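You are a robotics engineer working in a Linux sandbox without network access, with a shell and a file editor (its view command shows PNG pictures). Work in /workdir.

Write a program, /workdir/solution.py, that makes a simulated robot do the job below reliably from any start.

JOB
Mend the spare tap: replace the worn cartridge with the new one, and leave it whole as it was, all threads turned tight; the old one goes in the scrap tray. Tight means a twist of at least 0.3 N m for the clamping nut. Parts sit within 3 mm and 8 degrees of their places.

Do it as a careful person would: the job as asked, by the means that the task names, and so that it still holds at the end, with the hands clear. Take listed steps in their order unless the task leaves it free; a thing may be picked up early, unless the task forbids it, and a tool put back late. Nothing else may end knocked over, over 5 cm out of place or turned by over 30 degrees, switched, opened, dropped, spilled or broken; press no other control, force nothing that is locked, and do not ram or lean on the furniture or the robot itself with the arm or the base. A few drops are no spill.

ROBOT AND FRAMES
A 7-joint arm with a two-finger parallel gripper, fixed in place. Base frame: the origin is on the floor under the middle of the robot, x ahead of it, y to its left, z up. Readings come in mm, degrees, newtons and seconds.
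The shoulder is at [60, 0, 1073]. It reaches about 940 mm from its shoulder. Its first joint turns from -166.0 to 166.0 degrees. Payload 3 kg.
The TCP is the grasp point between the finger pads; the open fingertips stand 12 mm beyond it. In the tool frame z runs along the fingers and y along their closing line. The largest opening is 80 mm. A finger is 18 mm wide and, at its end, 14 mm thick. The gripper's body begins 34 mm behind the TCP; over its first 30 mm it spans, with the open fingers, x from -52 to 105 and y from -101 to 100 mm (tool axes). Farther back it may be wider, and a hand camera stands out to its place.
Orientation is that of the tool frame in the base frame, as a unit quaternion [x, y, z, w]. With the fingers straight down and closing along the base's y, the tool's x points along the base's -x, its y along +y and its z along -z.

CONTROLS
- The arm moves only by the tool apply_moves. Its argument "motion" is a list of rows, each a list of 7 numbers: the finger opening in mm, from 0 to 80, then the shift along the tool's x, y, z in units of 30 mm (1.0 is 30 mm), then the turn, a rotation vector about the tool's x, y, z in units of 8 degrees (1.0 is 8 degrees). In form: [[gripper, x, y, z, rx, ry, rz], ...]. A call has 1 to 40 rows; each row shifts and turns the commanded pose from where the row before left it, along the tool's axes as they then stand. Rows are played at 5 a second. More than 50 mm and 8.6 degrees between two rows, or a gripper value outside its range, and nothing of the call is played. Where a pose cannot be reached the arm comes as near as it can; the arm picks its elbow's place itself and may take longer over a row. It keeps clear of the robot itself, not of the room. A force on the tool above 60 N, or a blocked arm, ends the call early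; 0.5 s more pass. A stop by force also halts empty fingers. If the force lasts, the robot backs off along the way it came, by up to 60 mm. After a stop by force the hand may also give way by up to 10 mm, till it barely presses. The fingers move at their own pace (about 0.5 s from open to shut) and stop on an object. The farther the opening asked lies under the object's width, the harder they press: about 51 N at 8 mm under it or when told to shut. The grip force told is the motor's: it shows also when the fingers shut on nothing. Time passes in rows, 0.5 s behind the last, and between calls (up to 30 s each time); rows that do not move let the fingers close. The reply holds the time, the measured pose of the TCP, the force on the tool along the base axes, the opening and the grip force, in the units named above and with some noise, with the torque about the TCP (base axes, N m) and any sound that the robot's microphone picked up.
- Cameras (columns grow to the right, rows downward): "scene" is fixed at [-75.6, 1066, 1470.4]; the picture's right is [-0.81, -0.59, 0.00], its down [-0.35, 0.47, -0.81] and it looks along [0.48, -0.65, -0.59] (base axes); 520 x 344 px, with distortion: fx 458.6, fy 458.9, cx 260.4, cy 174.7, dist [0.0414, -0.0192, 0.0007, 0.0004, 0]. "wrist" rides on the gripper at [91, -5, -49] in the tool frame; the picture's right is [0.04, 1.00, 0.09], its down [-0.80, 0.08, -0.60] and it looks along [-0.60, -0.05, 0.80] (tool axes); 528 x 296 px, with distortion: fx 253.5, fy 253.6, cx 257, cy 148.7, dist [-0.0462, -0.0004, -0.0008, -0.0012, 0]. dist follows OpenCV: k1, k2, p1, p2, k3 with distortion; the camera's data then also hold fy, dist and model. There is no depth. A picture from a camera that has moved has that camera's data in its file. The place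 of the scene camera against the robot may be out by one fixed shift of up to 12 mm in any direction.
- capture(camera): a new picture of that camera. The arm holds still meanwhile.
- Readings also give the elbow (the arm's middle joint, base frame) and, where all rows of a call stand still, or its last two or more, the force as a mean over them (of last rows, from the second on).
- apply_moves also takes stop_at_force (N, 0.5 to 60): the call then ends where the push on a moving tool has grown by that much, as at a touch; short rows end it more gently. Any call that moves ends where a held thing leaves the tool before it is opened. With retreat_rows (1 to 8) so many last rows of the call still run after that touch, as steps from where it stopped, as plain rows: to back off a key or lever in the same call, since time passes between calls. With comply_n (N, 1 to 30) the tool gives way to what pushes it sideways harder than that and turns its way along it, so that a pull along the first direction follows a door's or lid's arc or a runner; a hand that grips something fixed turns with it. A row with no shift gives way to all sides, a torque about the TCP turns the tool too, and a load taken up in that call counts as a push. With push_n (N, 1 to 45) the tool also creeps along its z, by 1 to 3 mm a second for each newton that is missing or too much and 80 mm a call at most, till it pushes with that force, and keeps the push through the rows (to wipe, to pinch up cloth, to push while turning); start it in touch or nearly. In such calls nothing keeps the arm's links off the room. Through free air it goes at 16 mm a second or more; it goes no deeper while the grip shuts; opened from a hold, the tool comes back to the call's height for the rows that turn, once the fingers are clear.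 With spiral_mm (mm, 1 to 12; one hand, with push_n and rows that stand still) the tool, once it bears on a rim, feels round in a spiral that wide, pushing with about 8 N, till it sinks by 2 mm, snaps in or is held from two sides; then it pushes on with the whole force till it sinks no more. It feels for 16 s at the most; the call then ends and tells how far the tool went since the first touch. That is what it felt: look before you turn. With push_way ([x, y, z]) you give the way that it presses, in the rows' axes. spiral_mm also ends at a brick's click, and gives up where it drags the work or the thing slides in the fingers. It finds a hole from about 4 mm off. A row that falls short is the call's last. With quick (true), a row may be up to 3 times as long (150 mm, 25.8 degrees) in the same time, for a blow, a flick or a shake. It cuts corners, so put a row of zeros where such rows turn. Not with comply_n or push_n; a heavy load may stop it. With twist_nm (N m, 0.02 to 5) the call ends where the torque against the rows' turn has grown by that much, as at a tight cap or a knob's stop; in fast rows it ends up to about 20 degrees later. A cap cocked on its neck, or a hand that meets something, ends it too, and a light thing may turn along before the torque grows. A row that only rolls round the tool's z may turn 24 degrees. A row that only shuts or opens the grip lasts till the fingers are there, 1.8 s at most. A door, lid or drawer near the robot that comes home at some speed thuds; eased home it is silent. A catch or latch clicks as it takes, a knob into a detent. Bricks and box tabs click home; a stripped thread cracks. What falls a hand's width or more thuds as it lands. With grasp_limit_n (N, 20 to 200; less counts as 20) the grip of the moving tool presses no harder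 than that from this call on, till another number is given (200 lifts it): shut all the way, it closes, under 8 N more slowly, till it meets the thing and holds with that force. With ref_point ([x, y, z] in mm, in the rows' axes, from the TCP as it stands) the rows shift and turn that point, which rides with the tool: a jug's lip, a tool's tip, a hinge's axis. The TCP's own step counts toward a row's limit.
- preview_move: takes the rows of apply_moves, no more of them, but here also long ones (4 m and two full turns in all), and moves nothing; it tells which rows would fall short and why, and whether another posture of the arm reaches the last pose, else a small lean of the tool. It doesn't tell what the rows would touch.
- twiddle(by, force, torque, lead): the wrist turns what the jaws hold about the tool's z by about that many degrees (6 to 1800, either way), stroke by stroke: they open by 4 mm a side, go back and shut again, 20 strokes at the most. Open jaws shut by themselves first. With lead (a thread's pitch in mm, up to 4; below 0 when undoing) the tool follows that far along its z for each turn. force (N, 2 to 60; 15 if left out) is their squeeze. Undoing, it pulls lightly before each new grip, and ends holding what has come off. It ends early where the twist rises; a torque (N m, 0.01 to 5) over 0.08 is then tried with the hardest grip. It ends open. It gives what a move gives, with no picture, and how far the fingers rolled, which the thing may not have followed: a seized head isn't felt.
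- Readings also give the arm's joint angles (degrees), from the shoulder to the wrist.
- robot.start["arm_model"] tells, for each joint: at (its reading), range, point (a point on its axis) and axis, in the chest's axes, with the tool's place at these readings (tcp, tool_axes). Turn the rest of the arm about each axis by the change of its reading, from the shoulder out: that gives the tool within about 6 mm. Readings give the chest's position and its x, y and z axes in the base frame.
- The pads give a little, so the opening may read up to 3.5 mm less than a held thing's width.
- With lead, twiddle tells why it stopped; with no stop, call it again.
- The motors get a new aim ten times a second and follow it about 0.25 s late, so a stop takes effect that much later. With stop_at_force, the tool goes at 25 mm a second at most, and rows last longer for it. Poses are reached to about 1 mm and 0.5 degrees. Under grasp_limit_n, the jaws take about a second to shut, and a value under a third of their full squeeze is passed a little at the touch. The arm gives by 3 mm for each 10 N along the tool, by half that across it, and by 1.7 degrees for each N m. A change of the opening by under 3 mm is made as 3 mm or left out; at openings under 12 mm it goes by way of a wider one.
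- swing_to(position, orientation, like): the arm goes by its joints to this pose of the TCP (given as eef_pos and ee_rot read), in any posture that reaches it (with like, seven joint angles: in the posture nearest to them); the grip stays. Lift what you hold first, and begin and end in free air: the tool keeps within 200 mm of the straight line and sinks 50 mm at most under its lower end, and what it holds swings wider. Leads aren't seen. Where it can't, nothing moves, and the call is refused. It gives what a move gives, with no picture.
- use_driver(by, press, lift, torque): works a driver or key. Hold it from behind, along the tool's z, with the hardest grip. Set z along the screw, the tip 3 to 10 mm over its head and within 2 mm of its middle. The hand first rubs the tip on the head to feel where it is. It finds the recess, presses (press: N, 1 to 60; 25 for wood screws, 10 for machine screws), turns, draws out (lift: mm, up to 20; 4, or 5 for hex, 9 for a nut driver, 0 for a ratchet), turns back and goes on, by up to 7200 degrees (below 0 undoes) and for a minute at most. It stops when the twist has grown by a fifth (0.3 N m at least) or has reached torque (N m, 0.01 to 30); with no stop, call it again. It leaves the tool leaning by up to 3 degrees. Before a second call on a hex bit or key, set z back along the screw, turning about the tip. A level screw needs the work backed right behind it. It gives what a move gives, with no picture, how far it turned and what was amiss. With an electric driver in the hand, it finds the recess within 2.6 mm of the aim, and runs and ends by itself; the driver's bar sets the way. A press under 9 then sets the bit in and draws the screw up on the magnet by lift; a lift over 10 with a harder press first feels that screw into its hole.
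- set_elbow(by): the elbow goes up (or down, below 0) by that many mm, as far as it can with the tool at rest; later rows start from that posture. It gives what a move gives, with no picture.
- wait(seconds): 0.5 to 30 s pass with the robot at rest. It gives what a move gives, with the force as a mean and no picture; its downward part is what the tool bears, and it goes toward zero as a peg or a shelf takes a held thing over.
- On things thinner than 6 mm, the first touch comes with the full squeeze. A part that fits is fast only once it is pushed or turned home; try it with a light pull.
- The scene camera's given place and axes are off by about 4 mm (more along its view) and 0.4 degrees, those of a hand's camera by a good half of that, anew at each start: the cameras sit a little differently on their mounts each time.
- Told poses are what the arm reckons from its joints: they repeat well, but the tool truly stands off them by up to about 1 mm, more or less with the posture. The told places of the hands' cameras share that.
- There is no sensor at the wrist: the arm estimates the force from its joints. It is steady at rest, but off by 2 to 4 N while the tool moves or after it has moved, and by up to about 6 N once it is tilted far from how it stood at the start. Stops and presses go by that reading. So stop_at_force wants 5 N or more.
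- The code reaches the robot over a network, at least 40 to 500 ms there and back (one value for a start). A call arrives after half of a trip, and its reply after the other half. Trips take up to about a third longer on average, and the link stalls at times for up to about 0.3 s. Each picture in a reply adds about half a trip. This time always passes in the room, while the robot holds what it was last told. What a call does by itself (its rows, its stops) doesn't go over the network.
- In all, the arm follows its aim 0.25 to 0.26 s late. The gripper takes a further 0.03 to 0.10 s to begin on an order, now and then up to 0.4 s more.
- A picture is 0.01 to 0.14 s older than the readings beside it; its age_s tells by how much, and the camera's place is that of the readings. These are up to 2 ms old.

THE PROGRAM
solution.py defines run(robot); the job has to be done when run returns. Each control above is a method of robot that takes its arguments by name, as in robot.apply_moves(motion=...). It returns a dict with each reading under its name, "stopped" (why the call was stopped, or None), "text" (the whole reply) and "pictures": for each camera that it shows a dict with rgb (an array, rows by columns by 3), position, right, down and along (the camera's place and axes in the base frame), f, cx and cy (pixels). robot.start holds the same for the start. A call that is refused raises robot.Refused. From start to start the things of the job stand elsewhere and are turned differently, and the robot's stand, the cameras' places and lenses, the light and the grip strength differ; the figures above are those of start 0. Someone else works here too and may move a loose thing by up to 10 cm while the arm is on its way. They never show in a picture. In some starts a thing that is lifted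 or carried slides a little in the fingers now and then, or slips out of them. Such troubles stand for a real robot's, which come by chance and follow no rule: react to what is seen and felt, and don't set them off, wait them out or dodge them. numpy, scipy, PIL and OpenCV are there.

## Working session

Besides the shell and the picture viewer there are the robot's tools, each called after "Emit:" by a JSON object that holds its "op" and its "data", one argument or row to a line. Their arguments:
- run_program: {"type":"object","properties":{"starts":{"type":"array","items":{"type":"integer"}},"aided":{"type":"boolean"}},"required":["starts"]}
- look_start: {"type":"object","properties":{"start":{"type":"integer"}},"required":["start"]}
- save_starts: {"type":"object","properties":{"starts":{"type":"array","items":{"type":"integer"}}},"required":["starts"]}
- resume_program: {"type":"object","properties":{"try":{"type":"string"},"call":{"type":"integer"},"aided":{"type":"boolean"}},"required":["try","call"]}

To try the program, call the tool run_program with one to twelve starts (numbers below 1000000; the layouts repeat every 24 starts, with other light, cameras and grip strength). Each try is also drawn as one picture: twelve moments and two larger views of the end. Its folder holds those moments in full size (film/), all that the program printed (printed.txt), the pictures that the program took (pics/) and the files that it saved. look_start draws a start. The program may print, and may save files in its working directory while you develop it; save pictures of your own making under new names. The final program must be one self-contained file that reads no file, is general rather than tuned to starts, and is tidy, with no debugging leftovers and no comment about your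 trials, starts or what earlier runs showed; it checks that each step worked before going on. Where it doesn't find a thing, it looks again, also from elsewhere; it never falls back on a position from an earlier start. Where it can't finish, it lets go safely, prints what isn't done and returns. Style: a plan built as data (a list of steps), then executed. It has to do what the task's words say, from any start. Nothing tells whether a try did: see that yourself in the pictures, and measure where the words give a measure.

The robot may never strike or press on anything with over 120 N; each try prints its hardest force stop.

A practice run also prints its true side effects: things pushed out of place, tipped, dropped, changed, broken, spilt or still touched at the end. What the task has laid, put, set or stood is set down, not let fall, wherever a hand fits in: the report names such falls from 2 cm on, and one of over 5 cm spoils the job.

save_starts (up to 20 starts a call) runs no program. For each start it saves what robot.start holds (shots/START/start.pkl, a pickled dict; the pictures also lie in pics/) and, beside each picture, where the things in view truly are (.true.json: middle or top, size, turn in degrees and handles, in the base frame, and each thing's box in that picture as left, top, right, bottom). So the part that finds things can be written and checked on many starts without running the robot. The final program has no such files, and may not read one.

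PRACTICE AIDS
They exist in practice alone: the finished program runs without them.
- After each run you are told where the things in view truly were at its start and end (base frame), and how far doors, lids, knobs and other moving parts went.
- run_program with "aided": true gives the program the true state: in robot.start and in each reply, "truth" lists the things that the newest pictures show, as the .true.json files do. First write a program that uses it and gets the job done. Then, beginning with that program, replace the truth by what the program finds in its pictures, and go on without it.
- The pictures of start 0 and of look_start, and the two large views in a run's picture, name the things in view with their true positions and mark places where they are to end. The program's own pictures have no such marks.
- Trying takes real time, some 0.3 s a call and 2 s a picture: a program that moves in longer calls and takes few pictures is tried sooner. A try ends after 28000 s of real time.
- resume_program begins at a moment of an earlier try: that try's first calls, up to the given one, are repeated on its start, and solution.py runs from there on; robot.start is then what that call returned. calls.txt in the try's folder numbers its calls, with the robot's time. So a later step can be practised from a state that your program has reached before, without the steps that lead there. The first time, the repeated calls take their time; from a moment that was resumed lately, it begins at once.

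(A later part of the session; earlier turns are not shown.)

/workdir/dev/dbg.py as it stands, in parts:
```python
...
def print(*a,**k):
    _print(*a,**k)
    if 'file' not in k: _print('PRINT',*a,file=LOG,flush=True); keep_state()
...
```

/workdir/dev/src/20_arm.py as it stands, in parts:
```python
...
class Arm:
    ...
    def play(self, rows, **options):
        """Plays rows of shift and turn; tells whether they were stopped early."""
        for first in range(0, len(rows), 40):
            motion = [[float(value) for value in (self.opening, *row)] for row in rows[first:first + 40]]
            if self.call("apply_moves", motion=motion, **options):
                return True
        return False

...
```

View /workdir/runs/049_start104/film.png

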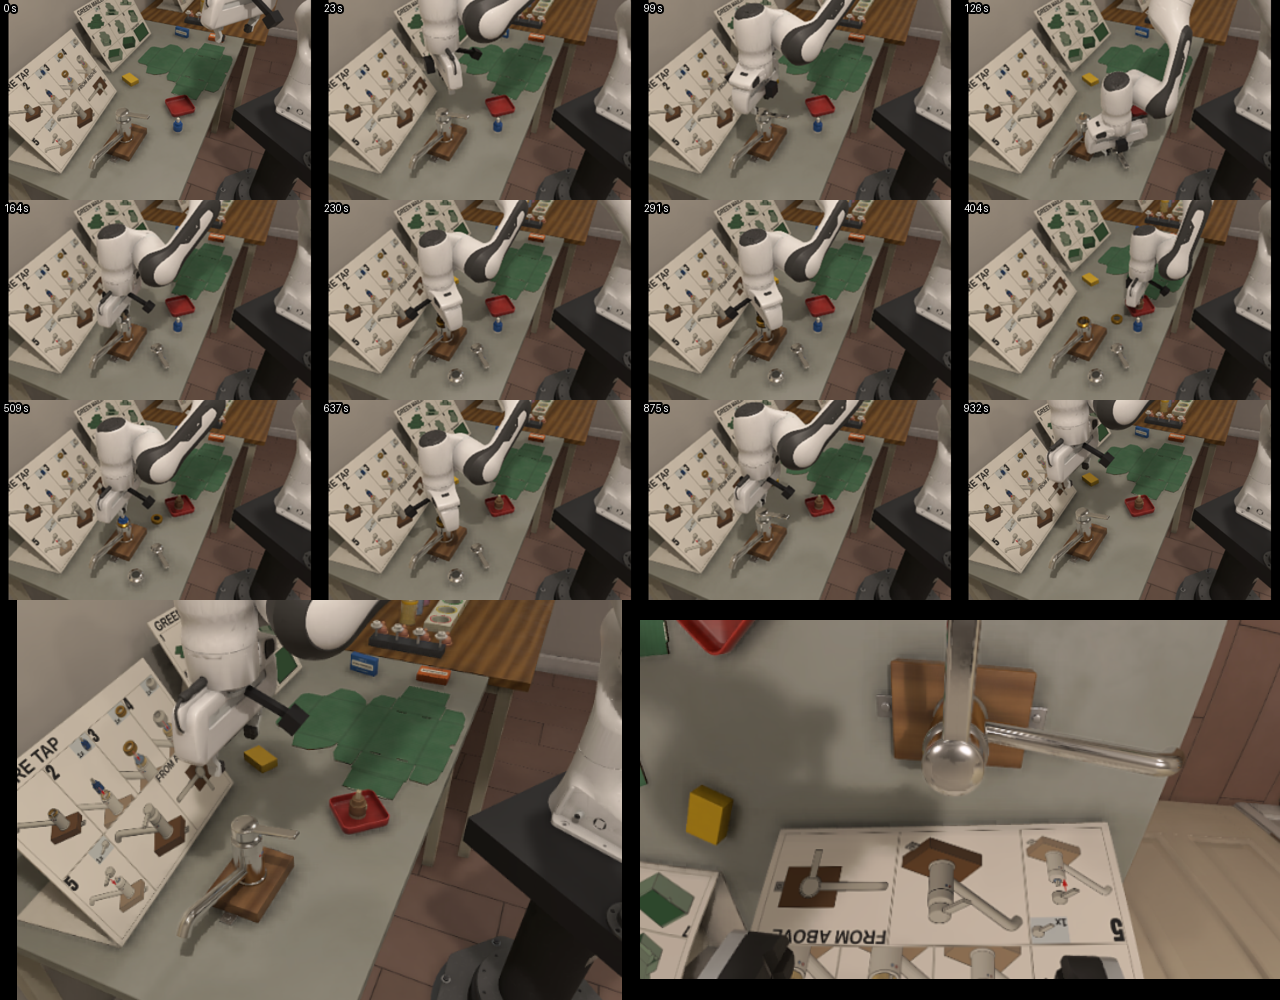

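View /workdir/runs/049_start309/film.png

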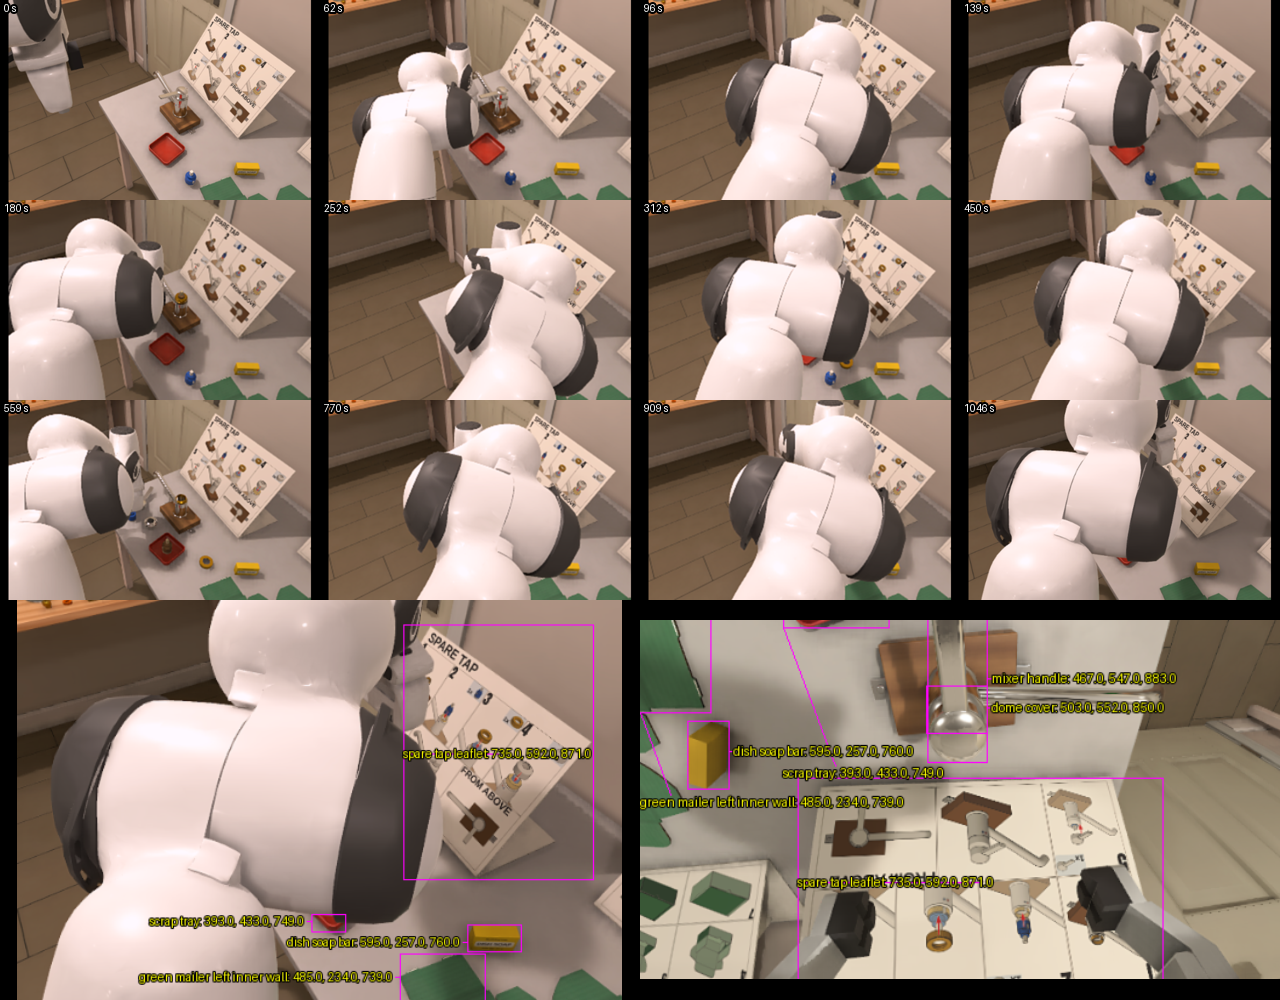

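View /workdir/runs/049_start284/film.png

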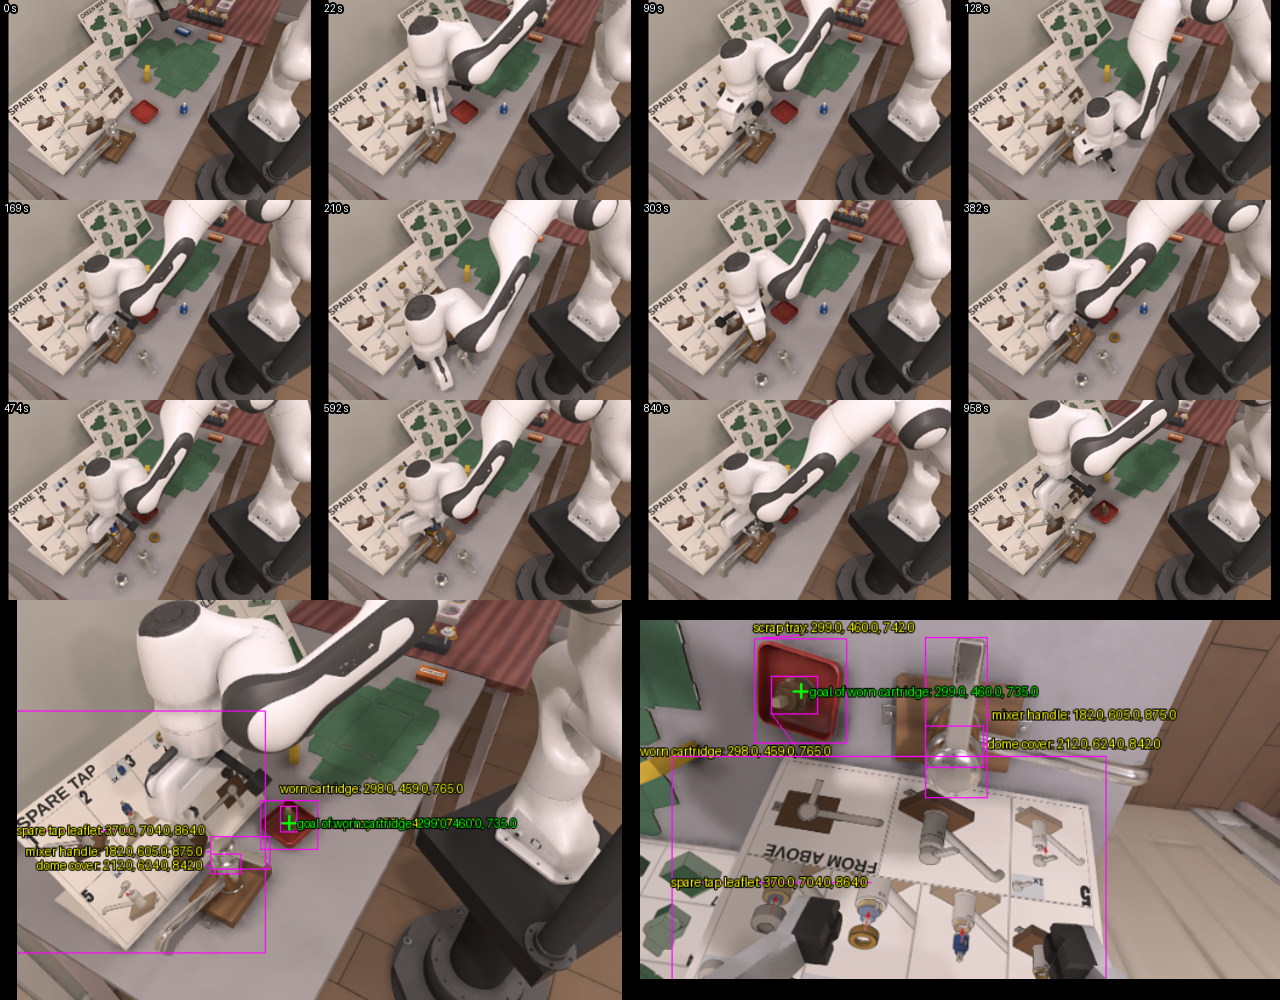

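```bash
cd /workdir; sed -n 55,100p runs/049_start284/calls.txt | tr '\n' ';'; echo; sed -n 175,380p runs/049_start309/calls.txt | sed 's/apply_moves/m/; s/ s / /' | tr '\n' ';'; ls runs/049_start309/pics/*.png | sed 's/.*\///; s/_wrist.png//' | tr '\n' ' '
```

```text
55 168.6 s apply_moves;56 170.2 s apply_moves;57 171.6 s apply_moves;58 173.3 s apply_moves;59 176.1 s apply_moves;60 177.9 s apply_moves;61 179.1 s apply_moves;62 180.2 s apply_moves;63 181.5 s apply_moves;64 183.2 s apply_moves;65 184.3 s apply_moves;66 185.5 s apply_moves;67 187.0 s apply_moves;68 189.3 s apply_moves;69 193.4 s apply_moves;70 193.9 s capture;71 196.3 s apply_moves;72 197.8 s apply_moves;73 199.7 s apply_moves;74 201.8 s apply_moves;75 203.6 s apply_moves;76 205.9 s apply_moves;77 206.3 s capture;78 210.3 s apply_moves;79 210.8 s capture;80 214.8 s apply_moves;81 215.2 s capture;82 219.2 s apply_moves;83 219.6 s capture;84 229.8 s apply_moves;85 236.1 s apply_moves;86 237.8 s apply_moves;87 239.1 s apply_moves;88 241.7 s apply_moves;89 244.6 s apply_moves;90 246.3 s apply_moves;91 250.8 s apply_moves;92 252.0 s apply_moves;93 253.5 s apply_moves;94 255.3 s apply_moves;95 258.6 s apply_moves;96 260.3 s apply_moves;97 264.6 s apply_moves;98 265.7 s apply_moves;99 267.2 s apply_moves;100 269.0 s apply_moves;
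175 357.2 capture;176 360.7 m;177 360.8 capture;178 364.2 m;179 364.3 capture;180 367.7 m;181 367.8 capture;182 379.7 m;183 379.7 capture;184 383.0 m;185 384.3 m;186 385.7 m;187 387.9 m;188 387.9 capture;189 391.6 m;190 391.7 capture;191 395.1 m;192 396.5 m;193 398.3 m;194 403.0 m;195 404.6 m;196 405.4 m;197 408.5 m;198 409.8 m;199 410.5 m;200 411.3 m;201 412.1 m;202 412.9 m;203 413.7 m;204 414.5 m;205 415.3 m;206 416.0 m;207 417.2 m;208 418.6 m;209 420.7 m;210 422.5 m;211 426.9 m;212 428.3 m;213 429.0 m;214 429.8 m;215 430.6 m;216 431.3 m;217 432.1 m;218 432.9 m;219 433.6 m;220 434.4 m;221 435.2 m;222 436.4 m;223 437.4 m;224 438.6 m;225 442.9 m;226 444.3 m;227 445.1 m;228 445.8 m;229 446.6 m;230 447.4 m;231 448.2 m;232 448.9 m;233 449.7 m;234 450.5 m;235 451.3 m;236 452.0 m;237 453.2 m;238 454.2 m;239 455.4 m;240 456.7 m;241 458.1 m;242 462.6 m;243 463.9 m;244 464.8 m;245 466.4 m;246 469.0 m;247 470.4 m;248 471.1 m;249 471.9 m;250 472.7 m;251 473.4 m;252 474.2 m;253 475.4 m;254 476.9 m;255 480.4 m;256 480.5 capture;257 482.1 m;258 485.8 m;259 487.1 m;260 488.3 m;261 490.5 m;262 490.5 capture;263 492.2 m;264 492.3 capture;265 495.7 m;266 495.8 capture;267 499.2 m;268 499.3 capture;269 502.7 m;270 502.8 capture;271 508.7 m;272 510.4 set_elbow;273 519.0 m;274 519.0 capture;275 522.5 m;276 523.8 m;277 525.6 m;278 527.0 m;279 528.2 m;280 529.5 m;281 531.3 m;282 532.7 m;283 535.6 m;284 535.7 capture;285 539.1 m;286 539.2 capture;287 542.6 m;288 542.7 capture;289 546.2 m;290 546.2 capture;291 559.1 m;292 559.2 capture;293 562.4 m;294 564.0 m;295 565.8 m;296 569.4 m;297 570.9 m;298 574.2 m;299 575.5 m;300 576.2 m;301 577.0 m;302 577.8 m;303 578.5 m;304 579.3 m;305 580.1 m;306 580.9 m;307 581.6 m;308 582.4 m;309 583.2 m;310 584.4 m;311 585.7 m;312 588.6 m;313 590.6 m;314 595.9 m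;315 597.3 m;316 598.0 m;317 598.8 m;318 599.6 m;319 600.4 m;320 601.1 m;321 601.9 m;322 602.7 m;323 603.4 m;324 604.2 m;325 605.4 m;326 606.4 m;327 610.5 m;328 610.6 capture;329 614.0 m;330 614.1 capture;331 617.8 m;332 617.9 capture;333 621.3 m;334 621.4 capture;335 626.5 m;336 626.6 capture;337 630.0 m;338 630.8 m;339 632.2 m;340 634.0 m;341 641.9 m;342 643.5 m;343 644.3 m;344 645.1 m;345 645.8 m;346 646.6 m;347 647.4 m;348 648.2 m;349 653.3 m;350 654.5 m;351 655.9 m;352 659.0 m;353 660.4 m;354 661.1 m;355 666.7 m;356 668.5 m;357 671.5 m;358 672.2 m;359 673.6 m;360 674.4 m;361 679.5 m;362 680.7 m;363 683.8 m;364 684.6 m;365 686.0 m;366 686.7 m;367 692.4 m;368 693.8 m;369 696.7 m;370 697.5 m;371 698.3 m;372 699.7 m;373 700.4 m;374 707.6 m;375 709.0 m;376 711.9 m;377 713.3 m;378 714.1 m;379 719.2 m;380 720.6 m;000_scene.png 000 001 002_scene.png 005 007 010 012 015 017 020 047 054 086 093 154 161 163 166 168 170 189 195 197 199 202 204 206 208 210 212 215 220 222 292 298 300 302 305 307 311 322 324 326 328 331 368 370 372 375 377 444 446 448 451 453 483 485 487 489 491 497 499 514 516 532 534 551 553 583 585 587 589 591 593 
```

```bash
cd /workdir; python - <<'E'
from PIL import Image, ImageDraw
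d='runs/049_start309/pics/'
ns=[210,222,292,298,305,311,322,331,591,593]
im=Image.new('RGB',(528*2,296*5))
for i,n in enumerate(ns):
    p=Image.open(d+'%03d_wrist.png'%n).convert('RGB'); ImageDraw.Draw(p).text((4,4),str(n),fill=(255,255,0)); im.paste(p,(528*(i%2),296*(i//2)))
im.save('dev/v_309.png')
E
```

```text
(no output)
```

View /workdir/dev/v_309.png

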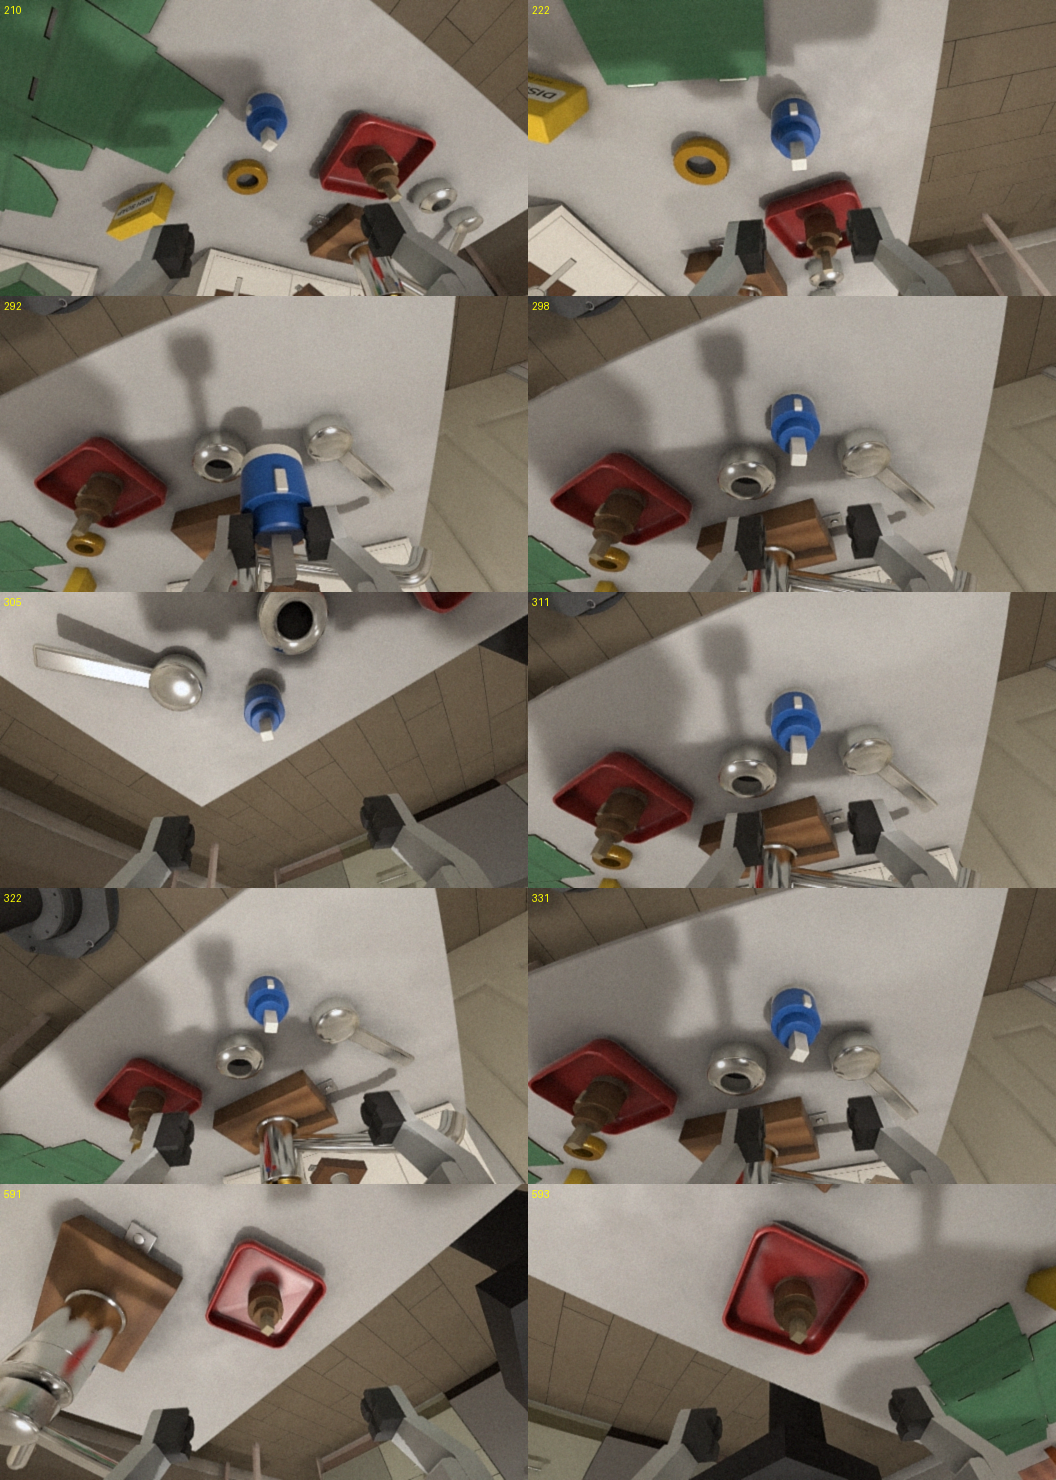

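```bash
cd /workdir; cmp solution.py runs/049_start309/solution.py && echo "solution.py is the version that was run"; python -c "import solution; print([s[0] for s in solution.PLAN])"
```

```text
solution.py is the version that was run
['find the tap and the loose things', 'pull the handle off and put it aside', "find the tap's axis", 'pull the dome off and put it aside', 'unscrew the nut and put it aside', 'put the worn cartridge in the scrap tray', 'press the new cartridge in', 'screw the nut tight', 'press the dome on', 'press the handle on', 'see that the worn cartridge is still in the tray', 'take the hand away']
```

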